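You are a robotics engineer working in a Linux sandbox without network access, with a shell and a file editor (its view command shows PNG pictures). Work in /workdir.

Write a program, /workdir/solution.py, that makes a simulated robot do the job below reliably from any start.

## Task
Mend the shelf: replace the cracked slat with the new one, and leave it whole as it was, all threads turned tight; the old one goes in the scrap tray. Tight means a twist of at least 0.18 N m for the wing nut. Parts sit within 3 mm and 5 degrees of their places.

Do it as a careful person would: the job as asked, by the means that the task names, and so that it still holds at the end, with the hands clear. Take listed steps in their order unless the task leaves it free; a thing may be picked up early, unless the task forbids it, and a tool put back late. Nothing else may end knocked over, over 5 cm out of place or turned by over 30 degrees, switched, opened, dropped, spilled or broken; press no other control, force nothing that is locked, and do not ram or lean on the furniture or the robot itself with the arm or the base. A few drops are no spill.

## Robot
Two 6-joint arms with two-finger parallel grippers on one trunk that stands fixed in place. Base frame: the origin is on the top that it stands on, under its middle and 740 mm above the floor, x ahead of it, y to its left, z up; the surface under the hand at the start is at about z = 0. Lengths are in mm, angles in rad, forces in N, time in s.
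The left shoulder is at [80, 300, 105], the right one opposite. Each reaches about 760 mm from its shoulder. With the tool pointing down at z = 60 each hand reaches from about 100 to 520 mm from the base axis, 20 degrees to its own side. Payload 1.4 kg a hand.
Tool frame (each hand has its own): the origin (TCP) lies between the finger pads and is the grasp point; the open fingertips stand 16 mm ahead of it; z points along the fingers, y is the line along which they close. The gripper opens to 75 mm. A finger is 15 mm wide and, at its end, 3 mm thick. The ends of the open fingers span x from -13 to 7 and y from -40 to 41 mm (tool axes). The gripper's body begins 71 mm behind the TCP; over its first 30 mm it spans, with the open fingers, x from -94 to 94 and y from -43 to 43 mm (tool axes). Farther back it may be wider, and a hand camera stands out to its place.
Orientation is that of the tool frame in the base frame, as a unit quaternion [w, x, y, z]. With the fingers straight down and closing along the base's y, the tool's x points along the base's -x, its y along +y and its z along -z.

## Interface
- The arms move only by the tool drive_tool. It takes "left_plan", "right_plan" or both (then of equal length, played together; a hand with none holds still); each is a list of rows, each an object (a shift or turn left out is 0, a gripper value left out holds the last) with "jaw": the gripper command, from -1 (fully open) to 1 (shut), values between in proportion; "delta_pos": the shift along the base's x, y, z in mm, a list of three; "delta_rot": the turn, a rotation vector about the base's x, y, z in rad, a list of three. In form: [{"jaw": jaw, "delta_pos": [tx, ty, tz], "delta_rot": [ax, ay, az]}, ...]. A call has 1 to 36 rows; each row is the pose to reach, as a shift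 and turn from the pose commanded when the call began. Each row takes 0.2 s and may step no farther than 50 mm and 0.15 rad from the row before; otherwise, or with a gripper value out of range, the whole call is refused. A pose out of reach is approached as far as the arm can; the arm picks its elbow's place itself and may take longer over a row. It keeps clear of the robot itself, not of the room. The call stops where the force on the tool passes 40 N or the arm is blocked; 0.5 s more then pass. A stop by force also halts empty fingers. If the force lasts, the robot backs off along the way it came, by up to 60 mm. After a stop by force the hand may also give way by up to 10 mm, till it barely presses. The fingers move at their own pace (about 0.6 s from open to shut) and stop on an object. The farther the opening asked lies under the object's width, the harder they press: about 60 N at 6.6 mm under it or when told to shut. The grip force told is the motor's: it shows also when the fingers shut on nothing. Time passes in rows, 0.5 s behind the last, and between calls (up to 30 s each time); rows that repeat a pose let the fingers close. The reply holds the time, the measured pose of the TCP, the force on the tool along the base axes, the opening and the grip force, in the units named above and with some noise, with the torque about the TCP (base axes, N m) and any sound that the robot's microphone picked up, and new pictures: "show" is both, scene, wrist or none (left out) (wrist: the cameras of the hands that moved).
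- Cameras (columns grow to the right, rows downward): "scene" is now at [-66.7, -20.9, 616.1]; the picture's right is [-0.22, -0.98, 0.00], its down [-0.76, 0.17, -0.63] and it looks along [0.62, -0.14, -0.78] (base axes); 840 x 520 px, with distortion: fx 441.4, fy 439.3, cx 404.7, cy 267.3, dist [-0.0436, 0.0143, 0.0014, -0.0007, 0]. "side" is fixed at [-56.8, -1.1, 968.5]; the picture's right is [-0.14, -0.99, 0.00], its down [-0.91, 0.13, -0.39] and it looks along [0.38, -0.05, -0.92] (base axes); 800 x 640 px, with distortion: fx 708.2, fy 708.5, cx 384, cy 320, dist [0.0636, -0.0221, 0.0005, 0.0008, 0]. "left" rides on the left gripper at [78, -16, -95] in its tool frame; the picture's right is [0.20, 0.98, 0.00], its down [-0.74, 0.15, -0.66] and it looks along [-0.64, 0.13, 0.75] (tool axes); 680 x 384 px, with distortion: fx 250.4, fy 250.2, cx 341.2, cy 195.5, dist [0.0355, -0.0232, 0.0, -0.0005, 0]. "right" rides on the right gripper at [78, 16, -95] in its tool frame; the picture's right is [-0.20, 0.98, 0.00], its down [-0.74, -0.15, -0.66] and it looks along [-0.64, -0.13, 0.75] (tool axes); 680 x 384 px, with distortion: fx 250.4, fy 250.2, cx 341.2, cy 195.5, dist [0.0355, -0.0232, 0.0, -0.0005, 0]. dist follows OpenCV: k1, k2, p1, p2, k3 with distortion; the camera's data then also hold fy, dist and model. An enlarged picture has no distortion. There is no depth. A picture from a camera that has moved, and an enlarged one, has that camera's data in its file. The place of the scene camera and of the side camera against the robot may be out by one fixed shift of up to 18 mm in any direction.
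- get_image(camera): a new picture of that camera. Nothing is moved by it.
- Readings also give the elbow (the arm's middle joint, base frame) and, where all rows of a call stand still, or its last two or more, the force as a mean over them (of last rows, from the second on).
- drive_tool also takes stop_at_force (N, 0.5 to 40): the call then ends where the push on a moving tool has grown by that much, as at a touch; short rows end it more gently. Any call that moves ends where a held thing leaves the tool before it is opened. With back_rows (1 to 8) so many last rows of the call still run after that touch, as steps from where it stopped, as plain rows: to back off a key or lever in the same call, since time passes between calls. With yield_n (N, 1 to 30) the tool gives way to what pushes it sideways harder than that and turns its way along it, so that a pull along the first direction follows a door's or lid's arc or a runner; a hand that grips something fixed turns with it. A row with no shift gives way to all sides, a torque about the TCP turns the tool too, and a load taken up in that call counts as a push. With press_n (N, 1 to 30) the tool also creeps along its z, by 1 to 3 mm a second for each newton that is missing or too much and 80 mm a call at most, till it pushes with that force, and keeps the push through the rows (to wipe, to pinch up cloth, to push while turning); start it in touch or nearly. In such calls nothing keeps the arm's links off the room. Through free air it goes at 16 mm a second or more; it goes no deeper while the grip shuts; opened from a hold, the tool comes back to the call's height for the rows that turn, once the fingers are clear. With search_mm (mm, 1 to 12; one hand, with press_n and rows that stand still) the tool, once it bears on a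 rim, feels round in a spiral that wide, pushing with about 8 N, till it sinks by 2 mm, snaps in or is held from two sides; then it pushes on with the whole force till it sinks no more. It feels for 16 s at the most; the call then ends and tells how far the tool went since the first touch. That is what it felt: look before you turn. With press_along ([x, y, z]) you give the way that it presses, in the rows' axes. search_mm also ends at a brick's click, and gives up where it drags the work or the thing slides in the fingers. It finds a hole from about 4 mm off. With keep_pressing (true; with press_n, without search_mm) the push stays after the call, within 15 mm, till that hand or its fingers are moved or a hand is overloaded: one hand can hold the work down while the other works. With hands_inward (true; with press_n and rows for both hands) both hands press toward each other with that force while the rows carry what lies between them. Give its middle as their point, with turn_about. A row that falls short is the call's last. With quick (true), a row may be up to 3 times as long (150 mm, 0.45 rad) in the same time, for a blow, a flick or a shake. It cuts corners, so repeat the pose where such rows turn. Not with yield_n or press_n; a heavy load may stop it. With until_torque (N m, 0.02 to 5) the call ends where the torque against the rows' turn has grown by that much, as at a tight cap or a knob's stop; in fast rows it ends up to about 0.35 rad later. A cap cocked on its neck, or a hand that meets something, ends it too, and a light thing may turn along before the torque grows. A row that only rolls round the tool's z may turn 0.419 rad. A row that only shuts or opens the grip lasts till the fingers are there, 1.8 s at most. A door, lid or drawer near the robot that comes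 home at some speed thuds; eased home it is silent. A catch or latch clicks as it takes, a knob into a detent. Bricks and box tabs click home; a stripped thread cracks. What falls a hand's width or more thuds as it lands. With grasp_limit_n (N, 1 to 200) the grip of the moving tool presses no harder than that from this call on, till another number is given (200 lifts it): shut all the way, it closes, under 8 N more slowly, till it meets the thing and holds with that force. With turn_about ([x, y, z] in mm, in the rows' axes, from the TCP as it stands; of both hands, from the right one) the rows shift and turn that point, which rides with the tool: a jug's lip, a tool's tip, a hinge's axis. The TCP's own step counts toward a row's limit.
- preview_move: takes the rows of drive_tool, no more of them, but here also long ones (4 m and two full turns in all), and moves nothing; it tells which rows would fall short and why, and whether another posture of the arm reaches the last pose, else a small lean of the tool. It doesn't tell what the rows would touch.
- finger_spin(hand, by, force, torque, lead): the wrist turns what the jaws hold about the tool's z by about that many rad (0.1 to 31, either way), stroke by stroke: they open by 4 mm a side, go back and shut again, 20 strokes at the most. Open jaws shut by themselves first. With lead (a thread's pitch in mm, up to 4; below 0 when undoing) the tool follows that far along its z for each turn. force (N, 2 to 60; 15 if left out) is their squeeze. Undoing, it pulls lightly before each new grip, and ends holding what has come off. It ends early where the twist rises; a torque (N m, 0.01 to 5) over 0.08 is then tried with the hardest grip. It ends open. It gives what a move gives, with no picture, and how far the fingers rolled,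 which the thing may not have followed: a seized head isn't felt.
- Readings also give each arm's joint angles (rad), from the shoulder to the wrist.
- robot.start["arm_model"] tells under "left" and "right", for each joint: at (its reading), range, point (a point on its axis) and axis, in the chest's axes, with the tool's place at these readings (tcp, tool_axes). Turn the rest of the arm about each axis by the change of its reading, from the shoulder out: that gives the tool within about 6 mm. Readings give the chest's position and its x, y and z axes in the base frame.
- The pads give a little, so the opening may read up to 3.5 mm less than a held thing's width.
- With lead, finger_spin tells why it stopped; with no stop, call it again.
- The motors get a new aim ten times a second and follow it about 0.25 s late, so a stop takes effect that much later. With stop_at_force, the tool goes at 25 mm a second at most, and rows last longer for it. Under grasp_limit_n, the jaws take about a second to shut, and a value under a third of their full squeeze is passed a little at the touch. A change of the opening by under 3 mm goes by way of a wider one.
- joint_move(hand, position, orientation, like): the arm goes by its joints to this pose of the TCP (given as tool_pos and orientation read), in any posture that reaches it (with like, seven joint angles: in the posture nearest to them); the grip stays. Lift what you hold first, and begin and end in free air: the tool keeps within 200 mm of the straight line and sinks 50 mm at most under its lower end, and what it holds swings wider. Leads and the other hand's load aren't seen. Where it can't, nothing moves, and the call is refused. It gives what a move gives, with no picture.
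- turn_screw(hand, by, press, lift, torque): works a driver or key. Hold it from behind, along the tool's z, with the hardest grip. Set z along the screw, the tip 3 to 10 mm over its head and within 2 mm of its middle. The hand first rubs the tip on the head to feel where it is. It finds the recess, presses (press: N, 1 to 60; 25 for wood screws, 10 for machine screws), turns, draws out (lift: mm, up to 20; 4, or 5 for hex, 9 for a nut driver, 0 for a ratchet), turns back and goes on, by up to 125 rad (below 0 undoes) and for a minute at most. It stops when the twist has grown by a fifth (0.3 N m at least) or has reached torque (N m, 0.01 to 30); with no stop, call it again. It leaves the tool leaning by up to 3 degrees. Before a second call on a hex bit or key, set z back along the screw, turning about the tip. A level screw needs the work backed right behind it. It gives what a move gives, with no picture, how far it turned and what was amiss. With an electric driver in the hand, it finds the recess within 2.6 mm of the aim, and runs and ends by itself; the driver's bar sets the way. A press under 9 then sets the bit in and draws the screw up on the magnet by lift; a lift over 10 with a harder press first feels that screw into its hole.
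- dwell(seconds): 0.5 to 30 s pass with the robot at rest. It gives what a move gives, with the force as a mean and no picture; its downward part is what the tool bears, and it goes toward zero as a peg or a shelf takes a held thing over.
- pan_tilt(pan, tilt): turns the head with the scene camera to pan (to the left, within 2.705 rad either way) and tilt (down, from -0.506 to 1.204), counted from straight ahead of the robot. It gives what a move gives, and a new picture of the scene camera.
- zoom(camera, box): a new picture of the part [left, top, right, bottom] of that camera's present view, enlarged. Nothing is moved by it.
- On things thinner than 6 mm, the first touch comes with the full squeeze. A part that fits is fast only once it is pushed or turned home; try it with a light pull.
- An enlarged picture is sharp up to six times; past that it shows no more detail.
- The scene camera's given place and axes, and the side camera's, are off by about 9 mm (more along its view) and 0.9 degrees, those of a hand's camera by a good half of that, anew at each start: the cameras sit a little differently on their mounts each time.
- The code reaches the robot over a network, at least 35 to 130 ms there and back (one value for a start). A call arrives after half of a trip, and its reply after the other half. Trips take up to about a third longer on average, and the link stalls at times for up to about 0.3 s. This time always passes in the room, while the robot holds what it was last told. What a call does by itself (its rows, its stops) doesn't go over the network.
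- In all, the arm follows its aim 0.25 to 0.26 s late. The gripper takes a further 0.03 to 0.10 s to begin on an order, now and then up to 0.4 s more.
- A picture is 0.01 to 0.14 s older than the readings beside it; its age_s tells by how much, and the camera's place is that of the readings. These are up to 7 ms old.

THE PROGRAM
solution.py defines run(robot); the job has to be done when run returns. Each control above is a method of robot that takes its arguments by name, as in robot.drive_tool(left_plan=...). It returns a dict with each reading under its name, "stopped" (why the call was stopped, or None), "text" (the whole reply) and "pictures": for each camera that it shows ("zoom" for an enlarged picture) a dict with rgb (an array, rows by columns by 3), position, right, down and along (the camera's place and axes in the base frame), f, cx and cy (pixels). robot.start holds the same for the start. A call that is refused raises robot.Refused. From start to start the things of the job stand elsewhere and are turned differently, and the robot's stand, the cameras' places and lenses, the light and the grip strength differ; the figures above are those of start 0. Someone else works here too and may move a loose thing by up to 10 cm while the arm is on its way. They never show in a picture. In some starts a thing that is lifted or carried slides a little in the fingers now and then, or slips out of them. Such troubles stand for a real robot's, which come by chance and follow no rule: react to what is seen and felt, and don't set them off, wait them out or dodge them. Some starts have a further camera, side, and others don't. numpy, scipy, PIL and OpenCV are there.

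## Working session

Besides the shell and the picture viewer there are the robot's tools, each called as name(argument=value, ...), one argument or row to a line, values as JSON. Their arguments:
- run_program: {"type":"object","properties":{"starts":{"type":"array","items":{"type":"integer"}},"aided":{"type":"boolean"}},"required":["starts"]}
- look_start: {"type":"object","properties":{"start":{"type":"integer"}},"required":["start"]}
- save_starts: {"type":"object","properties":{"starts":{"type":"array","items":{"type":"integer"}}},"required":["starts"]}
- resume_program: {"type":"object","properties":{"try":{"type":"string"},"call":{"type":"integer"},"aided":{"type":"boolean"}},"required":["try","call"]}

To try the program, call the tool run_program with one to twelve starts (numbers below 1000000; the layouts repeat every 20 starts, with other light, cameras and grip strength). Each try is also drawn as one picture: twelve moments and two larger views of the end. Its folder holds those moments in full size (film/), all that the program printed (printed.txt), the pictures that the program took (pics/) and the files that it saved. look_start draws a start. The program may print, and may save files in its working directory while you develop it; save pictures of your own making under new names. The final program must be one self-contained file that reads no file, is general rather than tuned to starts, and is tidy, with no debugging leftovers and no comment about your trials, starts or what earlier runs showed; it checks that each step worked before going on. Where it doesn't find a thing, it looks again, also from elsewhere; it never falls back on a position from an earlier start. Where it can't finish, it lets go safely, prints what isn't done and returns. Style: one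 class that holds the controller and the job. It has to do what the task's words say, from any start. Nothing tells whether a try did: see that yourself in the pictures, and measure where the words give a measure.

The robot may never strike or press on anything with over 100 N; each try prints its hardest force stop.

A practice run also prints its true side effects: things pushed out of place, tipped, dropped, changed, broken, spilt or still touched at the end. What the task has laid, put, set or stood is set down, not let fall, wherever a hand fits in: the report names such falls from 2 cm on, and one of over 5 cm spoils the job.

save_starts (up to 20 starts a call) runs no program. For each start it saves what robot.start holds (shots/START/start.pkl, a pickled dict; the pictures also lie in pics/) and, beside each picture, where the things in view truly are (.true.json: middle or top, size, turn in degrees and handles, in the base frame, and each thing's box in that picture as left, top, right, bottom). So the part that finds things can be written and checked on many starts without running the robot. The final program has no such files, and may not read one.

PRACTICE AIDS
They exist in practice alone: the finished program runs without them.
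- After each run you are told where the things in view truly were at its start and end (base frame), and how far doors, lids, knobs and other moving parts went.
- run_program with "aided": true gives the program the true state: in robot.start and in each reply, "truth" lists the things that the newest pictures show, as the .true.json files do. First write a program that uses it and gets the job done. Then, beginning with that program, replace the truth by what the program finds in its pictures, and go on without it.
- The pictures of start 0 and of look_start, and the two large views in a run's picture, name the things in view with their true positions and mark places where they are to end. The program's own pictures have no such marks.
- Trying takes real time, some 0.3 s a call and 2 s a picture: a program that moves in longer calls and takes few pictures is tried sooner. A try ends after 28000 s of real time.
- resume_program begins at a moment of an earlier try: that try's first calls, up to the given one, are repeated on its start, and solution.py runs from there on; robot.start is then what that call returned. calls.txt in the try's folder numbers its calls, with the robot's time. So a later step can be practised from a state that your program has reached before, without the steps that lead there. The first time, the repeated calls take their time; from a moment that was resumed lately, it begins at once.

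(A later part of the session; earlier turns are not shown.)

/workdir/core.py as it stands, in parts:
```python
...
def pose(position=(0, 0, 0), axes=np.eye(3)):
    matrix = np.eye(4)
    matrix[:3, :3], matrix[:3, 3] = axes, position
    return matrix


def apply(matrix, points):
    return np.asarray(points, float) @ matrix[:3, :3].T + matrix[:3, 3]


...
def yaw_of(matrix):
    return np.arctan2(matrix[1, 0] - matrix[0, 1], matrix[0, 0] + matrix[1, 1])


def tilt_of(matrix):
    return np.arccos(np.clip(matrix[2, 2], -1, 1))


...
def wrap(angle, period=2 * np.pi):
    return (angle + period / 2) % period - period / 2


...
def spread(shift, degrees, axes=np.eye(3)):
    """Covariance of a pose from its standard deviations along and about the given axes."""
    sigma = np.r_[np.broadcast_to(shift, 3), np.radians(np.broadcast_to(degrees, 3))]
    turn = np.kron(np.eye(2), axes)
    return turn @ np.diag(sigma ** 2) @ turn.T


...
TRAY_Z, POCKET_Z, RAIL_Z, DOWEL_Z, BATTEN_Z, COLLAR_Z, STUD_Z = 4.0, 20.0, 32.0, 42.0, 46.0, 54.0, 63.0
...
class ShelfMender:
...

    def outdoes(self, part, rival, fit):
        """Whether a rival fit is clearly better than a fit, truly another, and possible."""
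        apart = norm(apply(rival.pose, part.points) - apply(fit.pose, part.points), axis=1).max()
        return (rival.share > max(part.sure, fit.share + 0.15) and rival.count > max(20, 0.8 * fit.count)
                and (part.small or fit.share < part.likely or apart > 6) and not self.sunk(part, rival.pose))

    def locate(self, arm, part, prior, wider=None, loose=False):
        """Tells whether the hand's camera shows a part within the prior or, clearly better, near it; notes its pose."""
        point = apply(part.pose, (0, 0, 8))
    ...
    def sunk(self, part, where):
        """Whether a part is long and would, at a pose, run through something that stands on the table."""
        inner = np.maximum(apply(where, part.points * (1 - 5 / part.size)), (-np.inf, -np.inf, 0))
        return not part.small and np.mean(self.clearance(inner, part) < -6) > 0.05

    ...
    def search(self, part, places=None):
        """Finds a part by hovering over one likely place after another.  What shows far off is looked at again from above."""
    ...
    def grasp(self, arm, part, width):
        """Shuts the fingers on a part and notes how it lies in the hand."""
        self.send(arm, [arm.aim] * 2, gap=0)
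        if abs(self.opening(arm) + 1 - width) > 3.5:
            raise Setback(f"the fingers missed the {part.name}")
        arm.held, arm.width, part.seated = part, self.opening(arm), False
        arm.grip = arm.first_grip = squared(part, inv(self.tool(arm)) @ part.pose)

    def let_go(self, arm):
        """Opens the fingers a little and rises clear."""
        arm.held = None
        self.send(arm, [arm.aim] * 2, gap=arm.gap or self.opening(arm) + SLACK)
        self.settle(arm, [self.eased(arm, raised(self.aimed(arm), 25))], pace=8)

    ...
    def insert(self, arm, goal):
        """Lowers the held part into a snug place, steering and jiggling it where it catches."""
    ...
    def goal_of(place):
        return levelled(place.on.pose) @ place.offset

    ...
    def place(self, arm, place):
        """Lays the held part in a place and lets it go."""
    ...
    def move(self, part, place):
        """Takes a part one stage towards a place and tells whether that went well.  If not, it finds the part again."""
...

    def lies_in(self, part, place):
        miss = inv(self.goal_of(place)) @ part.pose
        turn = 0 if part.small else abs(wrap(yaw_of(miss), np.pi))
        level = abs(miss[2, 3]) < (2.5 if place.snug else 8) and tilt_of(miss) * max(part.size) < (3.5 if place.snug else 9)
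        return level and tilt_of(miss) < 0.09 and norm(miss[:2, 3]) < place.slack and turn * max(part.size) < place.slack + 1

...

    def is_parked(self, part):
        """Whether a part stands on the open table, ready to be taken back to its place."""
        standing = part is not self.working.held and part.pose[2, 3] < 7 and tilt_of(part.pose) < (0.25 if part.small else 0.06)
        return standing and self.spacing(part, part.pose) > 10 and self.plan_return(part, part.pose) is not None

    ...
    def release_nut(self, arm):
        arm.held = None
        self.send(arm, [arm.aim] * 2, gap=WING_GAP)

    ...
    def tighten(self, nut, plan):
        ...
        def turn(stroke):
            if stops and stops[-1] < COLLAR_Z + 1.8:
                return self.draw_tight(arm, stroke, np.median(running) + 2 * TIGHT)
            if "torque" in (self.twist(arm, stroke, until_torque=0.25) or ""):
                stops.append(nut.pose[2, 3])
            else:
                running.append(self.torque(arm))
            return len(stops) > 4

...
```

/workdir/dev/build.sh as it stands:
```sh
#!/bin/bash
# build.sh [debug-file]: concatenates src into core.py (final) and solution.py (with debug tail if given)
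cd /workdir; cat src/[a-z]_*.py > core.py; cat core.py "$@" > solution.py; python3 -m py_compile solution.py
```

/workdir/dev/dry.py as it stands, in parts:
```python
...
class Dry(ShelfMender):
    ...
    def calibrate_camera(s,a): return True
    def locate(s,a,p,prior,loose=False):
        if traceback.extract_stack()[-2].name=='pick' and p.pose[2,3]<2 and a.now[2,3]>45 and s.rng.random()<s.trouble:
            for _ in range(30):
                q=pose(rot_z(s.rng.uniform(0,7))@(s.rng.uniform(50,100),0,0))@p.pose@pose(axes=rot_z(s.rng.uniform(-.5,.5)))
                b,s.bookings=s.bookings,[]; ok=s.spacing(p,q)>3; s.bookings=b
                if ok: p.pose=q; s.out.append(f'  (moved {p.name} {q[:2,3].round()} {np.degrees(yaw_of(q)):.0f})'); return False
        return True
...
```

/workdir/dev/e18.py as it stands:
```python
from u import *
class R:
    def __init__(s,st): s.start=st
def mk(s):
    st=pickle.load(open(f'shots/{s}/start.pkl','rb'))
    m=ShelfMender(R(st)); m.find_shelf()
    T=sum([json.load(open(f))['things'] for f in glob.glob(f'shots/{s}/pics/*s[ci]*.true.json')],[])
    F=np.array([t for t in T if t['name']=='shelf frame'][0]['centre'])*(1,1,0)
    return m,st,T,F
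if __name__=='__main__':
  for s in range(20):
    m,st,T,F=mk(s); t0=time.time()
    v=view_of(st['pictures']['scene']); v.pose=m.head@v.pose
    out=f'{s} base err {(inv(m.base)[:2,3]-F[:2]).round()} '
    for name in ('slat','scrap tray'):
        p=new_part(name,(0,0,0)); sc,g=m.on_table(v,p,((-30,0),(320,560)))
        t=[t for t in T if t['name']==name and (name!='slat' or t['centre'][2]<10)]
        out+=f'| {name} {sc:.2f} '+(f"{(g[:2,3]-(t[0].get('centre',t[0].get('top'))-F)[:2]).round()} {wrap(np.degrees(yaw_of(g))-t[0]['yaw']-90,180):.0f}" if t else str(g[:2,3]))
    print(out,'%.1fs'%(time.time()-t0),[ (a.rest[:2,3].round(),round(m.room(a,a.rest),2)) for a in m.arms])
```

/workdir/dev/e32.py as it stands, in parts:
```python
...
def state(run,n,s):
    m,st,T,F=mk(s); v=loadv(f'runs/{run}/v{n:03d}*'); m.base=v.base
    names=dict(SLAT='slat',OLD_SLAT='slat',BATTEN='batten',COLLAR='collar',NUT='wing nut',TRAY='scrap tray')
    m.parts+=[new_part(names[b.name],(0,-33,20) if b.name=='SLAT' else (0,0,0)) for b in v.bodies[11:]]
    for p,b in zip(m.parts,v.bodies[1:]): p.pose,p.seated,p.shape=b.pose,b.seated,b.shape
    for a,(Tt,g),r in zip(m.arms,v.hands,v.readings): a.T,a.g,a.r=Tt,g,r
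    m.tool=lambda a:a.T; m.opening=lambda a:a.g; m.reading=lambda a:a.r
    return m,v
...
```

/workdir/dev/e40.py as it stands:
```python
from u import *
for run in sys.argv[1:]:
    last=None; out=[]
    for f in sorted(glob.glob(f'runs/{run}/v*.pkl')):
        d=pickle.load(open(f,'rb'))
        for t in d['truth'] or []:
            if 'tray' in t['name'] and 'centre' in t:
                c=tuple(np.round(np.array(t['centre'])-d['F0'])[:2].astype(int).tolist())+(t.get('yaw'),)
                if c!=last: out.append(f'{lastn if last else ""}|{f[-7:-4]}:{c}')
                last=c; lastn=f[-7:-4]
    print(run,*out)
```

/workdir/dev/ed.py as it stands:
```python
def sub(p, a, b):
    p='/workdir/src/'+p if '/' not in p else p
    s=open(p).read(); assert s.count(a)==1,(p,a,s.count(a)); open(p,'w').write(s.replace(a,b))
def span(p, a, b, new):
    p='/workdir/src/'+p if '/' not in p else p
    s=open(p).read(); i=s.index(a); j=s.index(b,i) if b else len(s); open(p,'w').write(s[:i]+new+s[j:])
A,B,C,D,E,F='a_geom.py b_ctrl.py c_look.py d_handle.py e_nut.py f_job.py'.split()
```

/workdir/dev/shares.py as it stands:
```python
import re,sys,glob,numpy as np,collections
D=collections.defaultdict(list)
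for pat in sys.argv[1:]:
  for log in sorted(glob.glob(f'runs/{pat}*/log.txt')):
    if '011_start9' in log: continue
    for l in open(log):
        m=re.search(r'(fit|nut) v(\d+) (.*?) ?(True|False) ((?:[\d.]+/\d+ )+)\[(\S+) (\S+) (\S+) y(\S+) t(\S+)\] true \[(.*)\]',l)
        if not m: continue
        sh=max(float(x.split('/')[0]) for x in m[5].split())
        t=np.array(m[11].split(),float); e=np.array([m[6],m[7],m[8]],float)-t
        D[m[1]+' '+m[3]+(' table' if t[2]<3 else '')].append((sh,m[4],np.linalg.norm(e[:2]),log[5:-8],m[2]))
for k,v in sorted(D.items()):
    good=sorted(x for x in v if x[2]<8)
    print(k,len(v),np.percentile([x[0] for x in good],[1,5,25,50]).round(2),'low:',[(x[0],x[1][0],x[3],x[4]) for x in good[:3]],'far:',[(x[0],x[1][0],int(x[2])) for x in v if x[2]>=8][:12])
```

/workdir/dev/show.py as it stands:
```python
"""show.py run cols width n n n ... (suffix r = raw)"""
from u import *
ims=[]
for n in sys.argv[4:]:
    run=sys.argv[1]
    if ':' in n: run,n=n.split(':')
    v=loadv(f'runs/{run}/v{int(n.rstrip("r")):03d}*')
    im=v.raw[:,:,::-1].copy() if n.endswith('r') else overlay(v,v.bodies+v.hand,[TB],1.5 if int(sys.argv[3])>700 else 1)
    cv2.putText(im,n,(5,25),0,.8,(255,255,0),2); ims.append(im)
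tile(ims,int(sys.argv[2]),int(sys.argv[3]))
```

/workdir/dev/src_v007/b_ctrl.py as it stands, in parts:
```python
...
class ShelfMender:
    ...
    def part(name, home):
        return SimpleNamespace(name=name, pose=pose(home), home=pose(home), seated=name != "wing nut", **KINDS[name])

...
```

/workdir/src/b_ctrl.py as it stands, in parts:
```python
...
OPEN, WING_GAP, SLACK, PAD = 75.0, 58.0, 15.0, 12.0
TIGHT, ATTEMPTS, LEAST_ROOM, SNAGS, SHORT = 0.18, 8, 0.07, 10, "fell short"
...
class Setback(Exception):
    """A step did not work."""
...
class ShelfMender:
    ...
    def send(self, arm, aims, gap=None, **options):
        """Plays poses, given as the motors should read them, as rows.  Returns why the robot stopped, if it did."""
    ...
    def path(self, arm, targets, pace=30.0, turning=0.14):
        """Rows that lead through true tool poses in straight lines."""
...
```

```bash
cd /workdir; sed -i 's/def locate(s,a,p,prior,loose=False)/def locate(s,a,p,prior,wider=None,loose=False)/' dev/dry.py
cat > dev/e45.py <<'EOF'
from e32 import *
m,v=state('011_start6',149,6); p=m.parts[v.tag]; m.look=lambda *a:v; print(p.pose[:3,3])
print(m.locate(m.arms[0],p,spread((1,1,.2),(.2,.2,1)),loose=True),p.pose[:3,3])
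for n in (133,134,135):
    m,v=state('013_start42',n,2); p=m.parts[v.tag]; m.look=lambda *a:v; p.pose=pose((-93.5,0.5,32.5))
    print(m.locate(m.arms[0],p,spread((1.5,1.5,.6),(.4,.4,1.5))),p.pose[:3,3],np.degrees(tilt_of(p.pose)))
EOF
python3 dev/e45.py; grep -A6 "fit v149" runs/011_start6/log.txt | cut -c1-170; grep -B8 -A14 "nut v.*False" runs/013_start54/log.txt | cut -c1-170;  grep -B14 -A22 "SETBACK" runs/013_start57/log.txt | cut -c1-170
```

```text
[ -23.93 -241.49    0.18]
True [ -24.02 -241.51    0.35]
True [-94.16   0.6   32.65] 0.16705785350003535
True [-93.92  -2.59  35.55] 4.577530738893591
True [-95.62  -4.6   37.04] 1.7298288546466805
472 1209s     fit v149 slat True 0.82/80 0.82/77 0.82/74 [-23.9 -241.5 0.2 y31.0 t0.1] true [ -30. -246.   -1.] y31 t22
473 1214s    < reach None [-0.7  0.  -0.5 -0.1  0.1 -0.1]
474 1215s    < grasp None [-23.9 -241.5 0.2 y31.0 t0.1] true [ -30. -246.    0.] y31 t22 gap 43.1 F [ 2.3  0.7 -0.7] Tz 0.03
475 1218s     < ease None [-0.6 -0.4 -1.1  0.2  0.3 -0.1][-24.8 -241.5 13.1 y30.9 t0.3] true [ -31. -246.   12.] y31 t23 gap 43.1 F [-0.8  0.6 -2.3] Tz -0.08
476 1218s      look v150 r x1.0 True 0.62/372 [-0.3  0.1 -0.3 -0.1  0.   0. ]
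476 1218s    < lifts True [-25.1 -241.5 12.8 y30.9 t0.3] true [ -31. -246.   12.] y31 t23 gap 43.1 F [-0.8  0.6 -2.3] Tz -0.08
476 1218s   > place right
297 731s    look v84 r x2.2 True 0.80/290 [ 0.2  0.1  0.   0.  -0.  -0. ]
297 731s    nut v84 True 0.95/124 [94.0 -0.0 61.0 y-89.9 t0.0] true [94.  0. 61.] y-90 t0
298 733s   < grasp None [94.0 -0.0 61.0 y-89.9 t0.0] true [94.  0. 61.] y-90 t0 gap 14.5 F [0.  0.  0.4] Tz -0.02
299 737s   < twist None 112 [94.6 -0.1 62.6 y22.4 t1.1] true [94.  0. 62.] y22 t1 gap 14.5 F [3.  2.2 1.7] Tz -0.07
300 739s    < ease None [-1.1 -1.  -6.1 -0.6  0.1  0.2][93.5 -1.3 65.4 y22.6 t1.3] true [94. -2. 65.] y23 t1 gap 14.5 F [3.7 1.2 0.1] Tz -0.01
301 742s    < ease None [ 1.2 -0.1  0.7  0.1 -0.8  0.1][96.1 -0.2 63.3 y22.5 t1.8] true [96. -1. 63.] y22 t2 gap 14.5 F [-3.2 -1.5 -1.6] Tz -0.01
301 742s   < lifts False [96.1 -0.2 63.3 y22.5 t1.8] true [96. -1. 63.] y22 t2 gap 14.5 F [-3.2 -1.5 -1.6] Tz -0.01
304 748s    look v85 r x2.2 True 0.88/296 [-0.2 -0.4 -0.3 -0.1  0.   0.1]
304 748s    nut v85 False 0.58/92 0.57/91 0.50/85 [96.1 -0.2 63.3 y22.5 t1.8] true [98. -1. 60.] y22 t8
307 756s    look v86 r x2.2 True 0.82/330 [-0.1 -0.   0.2  0.   0.   0. ]
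307 756s    nut v86 False 0.63/78 0.56/60 0.52/66 [96.1 -0.2 63.3 y22.5 t1.8] true [98. -1. 60.] y22 t8
307 756s   > search wing nut
309 762s     look v87 r x1.0 True 0.77/441 [-0.  -0.4  0.8 -0.   0.  -0.1]
310 762s     choose v88 wing nut True 0.92/169 0.91/166 0.54/65 guess [94.0 0.0 61.4 y22.6 t0.0] [97.4 -1.1 63.0 y-159.6 t6.2] true [98. -1. 60.] y22 t8
312 772s    look v89 r x2.2 True 0.59/323 [ 0.9  0.5 -0.8 -0.  -0.1 -0. ]
312 772s    nut v89 False 0.62/71 0.49/59 0.46/48 [97.4 -1.1 63.0 y-159.6 t6.2] true [98. -1. 60.] y22 t8
312 772s   > search wing nut
314 779s     look v90 r x1.0 True 0.76/457 [-1.2  0.1  0.7 -0.   0.1  0.1]
315 779s     choose v91 wing nut True 0.90/166 0.50/71 0.48/69 guess [94.0 0.0 61.4 y-159.6 t0.0] [97.3 -1.1 63.1 y-159.0 t6.5] true [98. -1. 60.] y22 t8
315 779s == checkpoint 5
315 779s  > set_aside wing nut
315 779s   > pick wing nut
317 790s     look v92 r x2.0 True 0.49/346 0.50/352 [ 0.9  0.8 -1.2 -0.1  0.  -0.1]
318 790s     fit v93 wing nut True 0.98/176 [97.3 -0.8 63.1 y-158.8 t6.6] true [98. -1. 60.] y22 t8
319 794s    < reach None [ 0.3 -1.4  1.3 -0.   0.  -0.2]
320 798s    < ease None [ 0.1  0.  -0.6 -0.1 -0.1 -0.2] gap 30.9 F [6.6 2.1 1. ] Tz 0.02
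321 798s     look v94 r x2.0 True 0.84/328 [-0.8 -0.5 -0.2  0.  -0.   0.1]
322 798s     fit v95 wing nut True 0.93/165 [97.1 -1.5 62.8 y-158.7 t6.7] true [98. -1. 60.] y22 t8
323 799s    < grasp None [97.1 -1.5 62.8 y-158.7 t6.7] true [98. -2. 61.] y19 t6 gap 14.9 F [ 0.3  0.4 -0.5] Tz -0.02
324 802s     < ease None [-0.6  0.6  0.6  0.   0.   0. ][96.0 -0.9 77.5 y-158.7 t6.7] true [97. -2. 75.] y19 t6 gap 14.9 F [ 0.6 -0.4 -0.2] Tz -0.03
117 357s    < ease None [ 2.6 -0.1  2.   0.2 -0.4  0. ][-87.2 -250.1 3.3 y0.0 t0.5] true [ -92. -247.    3.] y0 t1 gap 14.9 F [1.4 0.6 0.5] Tz -0.02
118 359s    < ease None [ 3.3 -0.2  5.8  0.1 -0.5  0. ][-86.5 -250.2 0.2 y0.0 t0.5] true [ -92. -247.    0.] y0 t1 gap 14.9 F [ 0.1 -0.3  4.9] Tz -0.01
122 365s     look v36 r x1.0 False 0.80/52 [ 0. -0. -0. -0.  0. -0.]
123 365s     fit v37 wing nut True 0.85/142 [-86.6 -250.3 0.4 y0.3 t0.3] true [ -92. -247.    0.] y0 t0
123 365s == checkpoint 4
123 365s  > unscrew wing nut
125 373s    look v38 r x2.2 True 0.83/402 [-1.  -1.1 -2.1 -0.3  0.3  0.2]
125 373s    nut v38 True 0.93/106 [93.8 0.5 54.0 y-0.3 t0.1] true [94.  0. 54.] y0 t0
127 377s    look v39 r x2.2 True 0.81/296 [ 0.5 -1.8  0.2 -0.1 -0.  -0. ]
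127 377s    nut v39 True 0.95/105 [94.0 -0.0 53.7 y0.2 t0.1] true [94.  0. 54.] y0 t0
128 379s   < grasp None [94.0 -0.0 53.7 y0.2 t0.1] true [94.  0. 54.] y0 t0 gap 39.6 F [-1.6 -1.2  0.5] Tz -0.01
129 382s   < twist None 90 [94.3 -1.2 53.7 y90.0 t0.3] true [94.  0. 54.] y90 t0 gap 39.6 F [-11.7  -3.7  -1.3] Tz -0.12
132 390s    look v40 r x2.2 True 0.78/327 [ 0.4  0.4 -0.2  0.1  0.  -0. ]
132 390s    nut v40 True 0.94/107 [93.7 -0.7 54.1 y89.5 t0.1] true [94.  0. 54.] y90 t0
133 391s   !! SETBACK in grasp the fingers missed the wing nut
136 397s    look v41 r x2.2 True 0.79/366 [-0.3  0.8  0.2 -0.   0.   0.1]
136 397s    nut v41 True 0.92/91 [93.9 0.3 54.2 y90.3 t0.1] true [94.  0. 54.] y90 t0
138 402s    look v42 r x2.2 True 0.83/336 [ 0.6 -1.7  0.  -0.   0.  -0.1]
138 402s    nut v42 True 0.95/107 [93.8 -0.5 54.2 y89.7 t0.1] true [94.  0. 54.] y90 t0
139 404s   < grasp None [93.8 -0.5 54.2 y89.7 t0.1] true [94. -1. 54.] y90 t0 gap 14.6 F [-1.1 -0.9 -0.3] Tz 0.02
140 408s   < twist None 112 [94.5 -1.5 54.6 y-158.6 t0.6] true [94. -1. 55.] y202 t0 gap 14.6 F [-11.   -5.2  -0.7] Tz -0.02
143 414s    look v43 r x2.2 True 0.84/324 [-1.1  1.8 -0.1 -0.1  0.   0.1]
143 414s    nut v43 True 0.95/119 [94.0 0.2 54.7 y-158.1 t0.1] true [94. -1. 55.] y202 t0
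144 416s   < grasp None [94.0 0.2 54.7 y-158.1 t0.1] true [94. -1. 55.] y202 t0 gap 39.9 F [ 0.6  0.9 -0.2] Tz 0.00
145 418s   < twist None 68 [93.1 1.0 54.8 y-90.5 t0.0] true [94. -1. 55.] y269 t0 gap 39.9 F [-7.9 -3.4  0.1] Tz -0.13
148 426s    look v44 r x2.2 True 0.80/339 [ 1.  -0.4  0.   0.   0.  -0.1]
148 426s    nut v44 True 0.93/99 [93.8 -0.5 54.8 y-91.0 t0.1] true [94. -1. 55.] y269 t0
150 429s    look v45 r x2.2 True 0.79/322 [-0.  -0.1 -0.1 -0.   0.   0. ]
150 429s    nut v45 True 0.90/103 [93.8 -0.5 54.7 y-91.1 t0.1] true [94. -1. 55.] y269 t0
151 431s   < grasp None [93.8 -0.5 54.7 y-91.1 t0.1] true [94. -1. 55.] y269 t0 gap 14.7 F [-2.2 -1.3  0.6] Tz -0.01
152 434s   < twist None 112 [94.0 -0.2 55.0 y20.9 t0.1] true [94. -1. 55.] y21 t0 gap 14.7 F [-8.1 -2.5 -0.9] Tz -0.09
155 441s    look v46 r x2.2 True 0.78/311 [-0.4 -0.2 -0.1  0.1  0.  -0.1]
155 441s    nut v46 True 0.91/112 [94.0 0.4 55.3 y21.5 t0.1] true [94. -1. 55.] y21 t0
156 442s   < grasp None [94.0 0.4 55.3 y21.5 t0.1] true [94. -1. 55.] y21 t0 gap 39.7 F [-0.2  0.7  0.5] Tz -0.01
157 445s   < twist None 69 [94.4 -0.6 55.5 y90.1 t0.0] true [94. -1. 55.] y90 t0 gap 39.7 F [-7.9 -1.4  0.5] Tz -0.06
160 452s    look v47 r x2.2 True 0.83/338 [ 0.6 -0.3  0.3 -0.   0.   0. ]
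160 452s    nut v47 True 0.91/103 [93.8 -0.4 55.4 y89.4 t0.1] true [94. -1. 55.] y90 t0
```

```bash
cd /workdir; sed -n '131,135p' runs/013_start57/calls.txt | cut -c1-400; ls runs/013_start57 | grep -v "pkl"; cat > /tmp/p1.py <<'EOF'
import sys; sys.path.insert(0,'dev')
from ed import *
span(C,'    def outdoes(','    def locate(','''    def outdoes(self, part, rival, fit):
        """Whether a rival fit is clearly better than a fit, possible and, for a long part at rest, truly another."""
        apart = norm(apply(rival.pose, part.points) - apply(fit.pose, part.points), axis=1).max()
        another = part.small or part is self.working.held or fit.share < part.likely or apart > 8.5
        better = rival.share > max(part.sure, fit.share + 0.15) and rival.count > max(20, 0.8 * fit.count)
        return better and another and not self.sunk(part, rival.pose)

''')
sub(D,'self.send(arm, [arm.aim] * 2, gap=0)','self.send(arm, [arm.aim] * 4, gap=0)')
sub(D,'self.send(arm, [arm.aim] * 2, gap=arm.gap or','self.send(arm, [arm.aim] * 3, gap=arm.gap or')
sub(E,'self.send(arm, [arm.aim] * 2, gap=WING_GAP)','self.send(arm, [arm.aim] * 3, gap=WING_GAP)')
EOF
python3 /tmp/p1.py; dev/build.sh dev/dbg.py; python3 dev/e45.py; for r in runs/013_*; do echo "$r t=$(tail -1 $r/log.txt | cut -d' ' -f2) jig=$(grep -c '< jiggle' $r/log.txt) picks=$(grep -c '> pick' $r/log.txt)"; grep '!!' $r/log.txt | grep -v "torque grew\|SETBACK" | cut -c1-170 | head -6; done; python3 dev/e40.py 013_start40; python3 dev/shares.py 013 | cut -c1-240
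```

```text
131 390.0 s drive_tool
132 390.1 s zoom
133 391.9 s drive_tool
134 393.1 s drive_tool
135 397.9 s drive_tool
calls.txt
film
film.png
log.txt
pics
printed.txt
solution.py
[ -23.93 -241.49    0.18]
True [ -24.02 -241.51    0.35]
True [-94.16   0.6   32.65] 0.16705785350003535
True [-94.76   0.49  32.56] 0.08868459896443526
True [-95.62  -4.6   37.04] 1.7298288546466805
runs/013_start40 t=1918s jig=4 picks=13
runs/013_start42 t=2631s jig=37 picks=19
runs/013_start44 t=1775s jig=6 picks=12
runs/013_start45 t=1949s jig=6 picks=13
runs/013_start46 t=1931s jig=6 picks=12
runs/013_start47 t=2181s jig=5 picks=12
runs/013_start50 t=1996s jig=11 picks=12
runs/013_start53 t=2195s jig=7 picks=13
298 739s   !! drive_tool stopped in row 8 (right hand): the held thing left the tool; the commanded pose is now the measured one []
runs/013_start54 t=1674s jig=0 picks=14
runs/013_start55 t=1927s jig=6 picks=12
runs/013_start57 t=2134s jig=5 picks=12
runs/013_start58 t=1580s jig=0 picks=13
013_start40 |001:(5, 380, -90.0) 093|094:(8, 380, -90.0)
fit batten 252 [0.65 0.68 0.75 0.81] low: [(0.6, 'T', '013_start45', '92'), (0.62, 'T', '013_start42', '191'), (0.64, 'T', '013_start44', '88')] far: []
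fit batten table 73 [0.84 0.86 0.91 0.98] low: [(0.83, 'T', '013_start44', '117'), (0.85, 'T', '013_start45', '96'), (0.85, 'T', '013_start42', '127')] far: []
fit collar 194 [0.64 0.78 0.89 0.94] low: [(0.59, 'T', '013_start45', '82'), (0.6, 'T', '013_start40', '67'), (0.64, 'T', '013_start40', '65')] far: []
fit collar table 64 [0.79 0.81 0.9  0.94] low: [(0.78, 'T', '013_start40', '145'), (0.8, 'T', '013_start58', '115'), (0.8, 'T', '013_start50', '149')] far: []
fit cracked slat 76 [0.53 0.61 0.67 0.82] low: [(0.46, 'T', '013_start40', '90'), (0.55, 'T', '013_start55', '95'), (0.56, 'T', '013_start40', '88')] far: []
fit cracked slat table 6 [0.75 0.76 0.8  0.82] low: [(0.75, 'T', '013_start42', '105'), (0.8, 'T', '013_start42', '104'), (0.8, 'T', '013_start45', '102')] far: []
fit slat 133 [0.73 0.77 0.82 0.87] low: [(0.68, 'T', '013_start40', '101'), (0.73, 'T', '013_start47', '127'), (0.73, 'T', '013_start54', '195')] far: []
fit slat table 69 [0.79 0.81 0.84 0.87] low: [(0.78, 'T', '013_start55', '104'), (0.79, 'T', '013_start47', '125'), (0.8, 'T', '013_start54', '191')] far: [(0.0, 'F', 84)]
fit wing nut 120 [0.76 0.83 0.9  0.93] low: [(0.74, 'T', '013_start54', '34'), (0.76, 'T', '013_start47', '236'), (0.77, 'T', '013_start57', '252')] far: []
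fit wing nut table 64 [0.72 0.77 0.85 0.88] low: [(0.71, 'T', '013_start44', '158'), (0.73, 'T', '013_start55', '154'), (0.75, 'T', '013_start58', '39')] far: []
nut  1011 [0.81 0.86 0.9  0.93] low: [(0.58, 'F', '013_start54', '85'), (0.62, 'F', '013_start54', '89'), (0.63, 'F', '013_start54', '86')] far: []
```

```bash
cd /workdir; cat > dev/jig.py <<'EOF'
import sys,glob,re
for log in sorted(sum([glob.glob(f'runs/{p}*/log.txt') for p in sys.argv[1:]],[])):
    out=[]; fmax=0
    for l in open(log):
        m=re.search(r'> pick (.*)',l)
        if m: out.append([m[1],0])
        if '< jiggle' in l: out[-1][1]+=1
        m=re.search(r'F \[(.*?)\]',l)
        if m: fmax=max(fmax,sum(float(x)**2 for x in m[1].split())**.5)
    print(log[5:-8],' '.join(f'{a[0]}{b}' for a,b in out if b),'Fmax %.0f'%fmax)
EOF
python3 dev/jig.py 012 013; python3 dev/show.py 013_start57 2 700 40 42
```

```text
012_start20 s2 b3 w1 w3 Fmax 10
012_start21 b1 w1 w1 Fmax 16
012_start22 s1 b1 w1 w1 Fmax 14
012_start23 s1 b1 b2 c2 w1 w1 Fmax 14
012_start24 c3 w1 w1 Fmax 9
012_start26 b1 c2 c2 w3 w1 Fmax 10
012_start28 b1 w1 w1 Fmax 13
012_start29 b1 c2 c2 w1 w1 w1 Fmax 16
012_start31 w1 w1 Fmax 15
012_start32 b1 w1 w1 Fmax 15
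012_start36  Fmax 14
012_start39 s1 b2 c1 w1 w2 Fmax 13
013_start40 s1 w1 w2 Fmax 11
013_start42 b9 b2 b9 b9 b2 c1 c3 w1 w1 Fmax 12
013_start44 c4 w1 w1 Fmax 12
013_start45 b1 c3 w1 w1 Fmax 11
013_start46 s2 c2 w1 w1 Fmax 10
013_start47 b1 w1 w3 Fmax 14
013_start50 s2 b1 b5 c1 w1 w1 Fmax 9
013_start53 s1 s1 b1 c2 w1 w1 Fmax 14
013_start54  Fmax 14
013_start55 b3 w2 w1 Fmax 11
013_start57 c2 w2 w1 Fmax 13
013_start58  Fmax 14
```

View /workdir/dev/t.png

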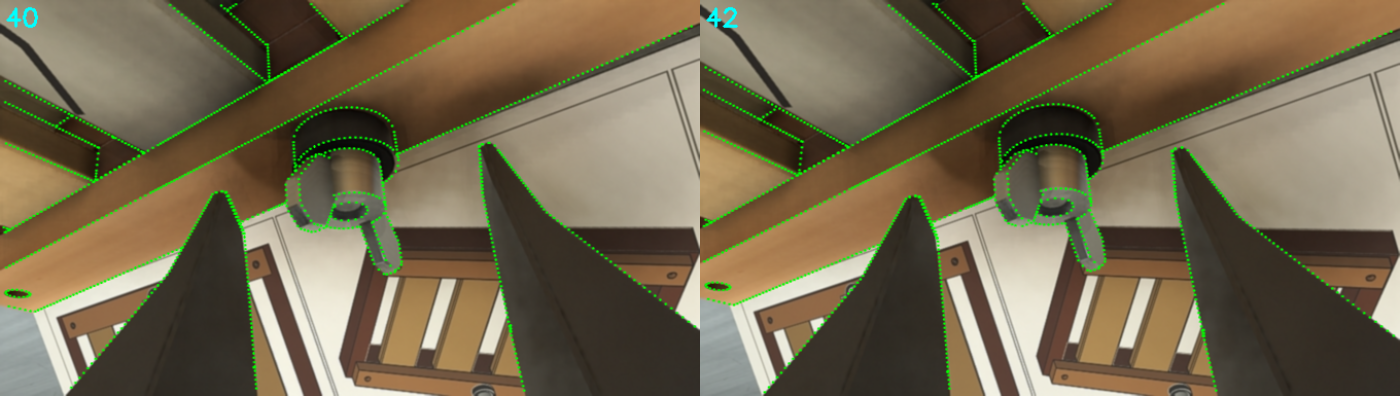

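```bash
cd /workdir; cat > dev/marg.py <<'EOF'
import sys,glob,re,numpy as np
np.set_printoptions(suppress=True,precision=1,linewidth=200)
fz=[];sz=[];post={};lift={True:[],False:[]}
for log in sorted(sum([glob.glob(f'runs/{p}*/log.txt') for p in sys.argv[1:]],[])):
    L=open(log).read().split('\n')
    for i,l in enumerate(L):
        if 'draw_tight True' in l:
            for k in L[i+1:i+4]:
                m=re.search(r'nut v\d+ True .*?\[(\S+) (\S+) (\S+) y',k)
                if m: fz.append(float(m[3]))
        if 'torque grew' in l:
            m=re.search(r'\[(\S+) (\S+) (\S+) y',L[i+1])
            if m: sz.append(float(m[3]))
        if '== checkpoint' in l:
            m=re.search(r'fit v\d+ (slat|batten|collar) True .*?\[(\S+) (\S+) (\S+) y(\S+) t(\S+)\]',L[i-1])
            if m and float(m[4])>12: post.setdefault(m[1],[]).append((float(m[4]),float(m[6])))
print('final z',np.sort(fz)[[0,1,2,-3,-2,-1]],len(fz)); print('stop z',np.sort(sz)[[0,1,2,-3,-2,-1]])
for k,v in post.items(): v=np.sort(v,0); print(k,len(v),'z',v[[0,1,-2,-1],0],'tilt',v[-4:,1])
EOF
python3 dev/marg.py 011 012 013
```

```text
final z [53.4 53.5 53.6 54.5 54.5 54.5] 42
stop z [53.4 53.4 53.5 55.2 55.3 55.6]
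slat 30 z [18.7 18.9 20.5 20.9] tilt [1.1 1.1 1.2 1.2]
batten 60 z [32.1 32.2 34.2 34.2] tilt [0.7 0.7 0.7 0.8]
collar 51 z [45.  45.  47.2 47.7] tilt [0.8 0.8 0.9 0.9]
```

```bash
cd /workdir; cat > /tmp/p1.py <<'EOF'
import sys; sys.path.insert(0,'dev')
from ed import *
span(D,'    def lies_in(','    def is_parked','''    def lies_in(self, part, place, play=8.0):
        """Whether a part lies in a place, level and at the right height within the play."""
        miss = inv(self.goal_of(place)) @ part.pose
        turn = 0 if part.small else abs(wrap(yaw_of(miss), np.pi))
        level = abs(miss[2, 3]) < play and tilt_of(miss) < min(0.09, (play + 1) / max(part.size))
        return level and norm(miss[:2, 3]) < place.slack and turn * max(part.size) < place.slack + 1

    def bring(self, part, place):
        """Moves a part until it lies in a place.  A snug fit has to be both felt and seen or, after three tries, either."""
        for attempt in range(ATTEMPTS):
            signs = self.move(part, place), self.lies_in(part, place, 3.2)
            if self.lies_in(part, place) and (not place.snug or all(signs) or (attempt > 2 and any(signs))):
                return
        raise Setback(f"the {part.name} does not get to its place")

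''')
sub(E,'if stops and stops[-1] < COLLAR_Z + 1.8:','if stops and stops[-1] < COLLAR_Z + 2.5:')
EOF
python3 /tmp/p1.py; dev/build.sh dev/dbg.py; python3 dev/dry.py 0.25 22 26 2>&1 | tail
rm -rf dev/src_v014; cp -r src dev/src_v014
```

```text
== 22 30s The shelf is mended.
== 26 24s The shelf is mended.
```

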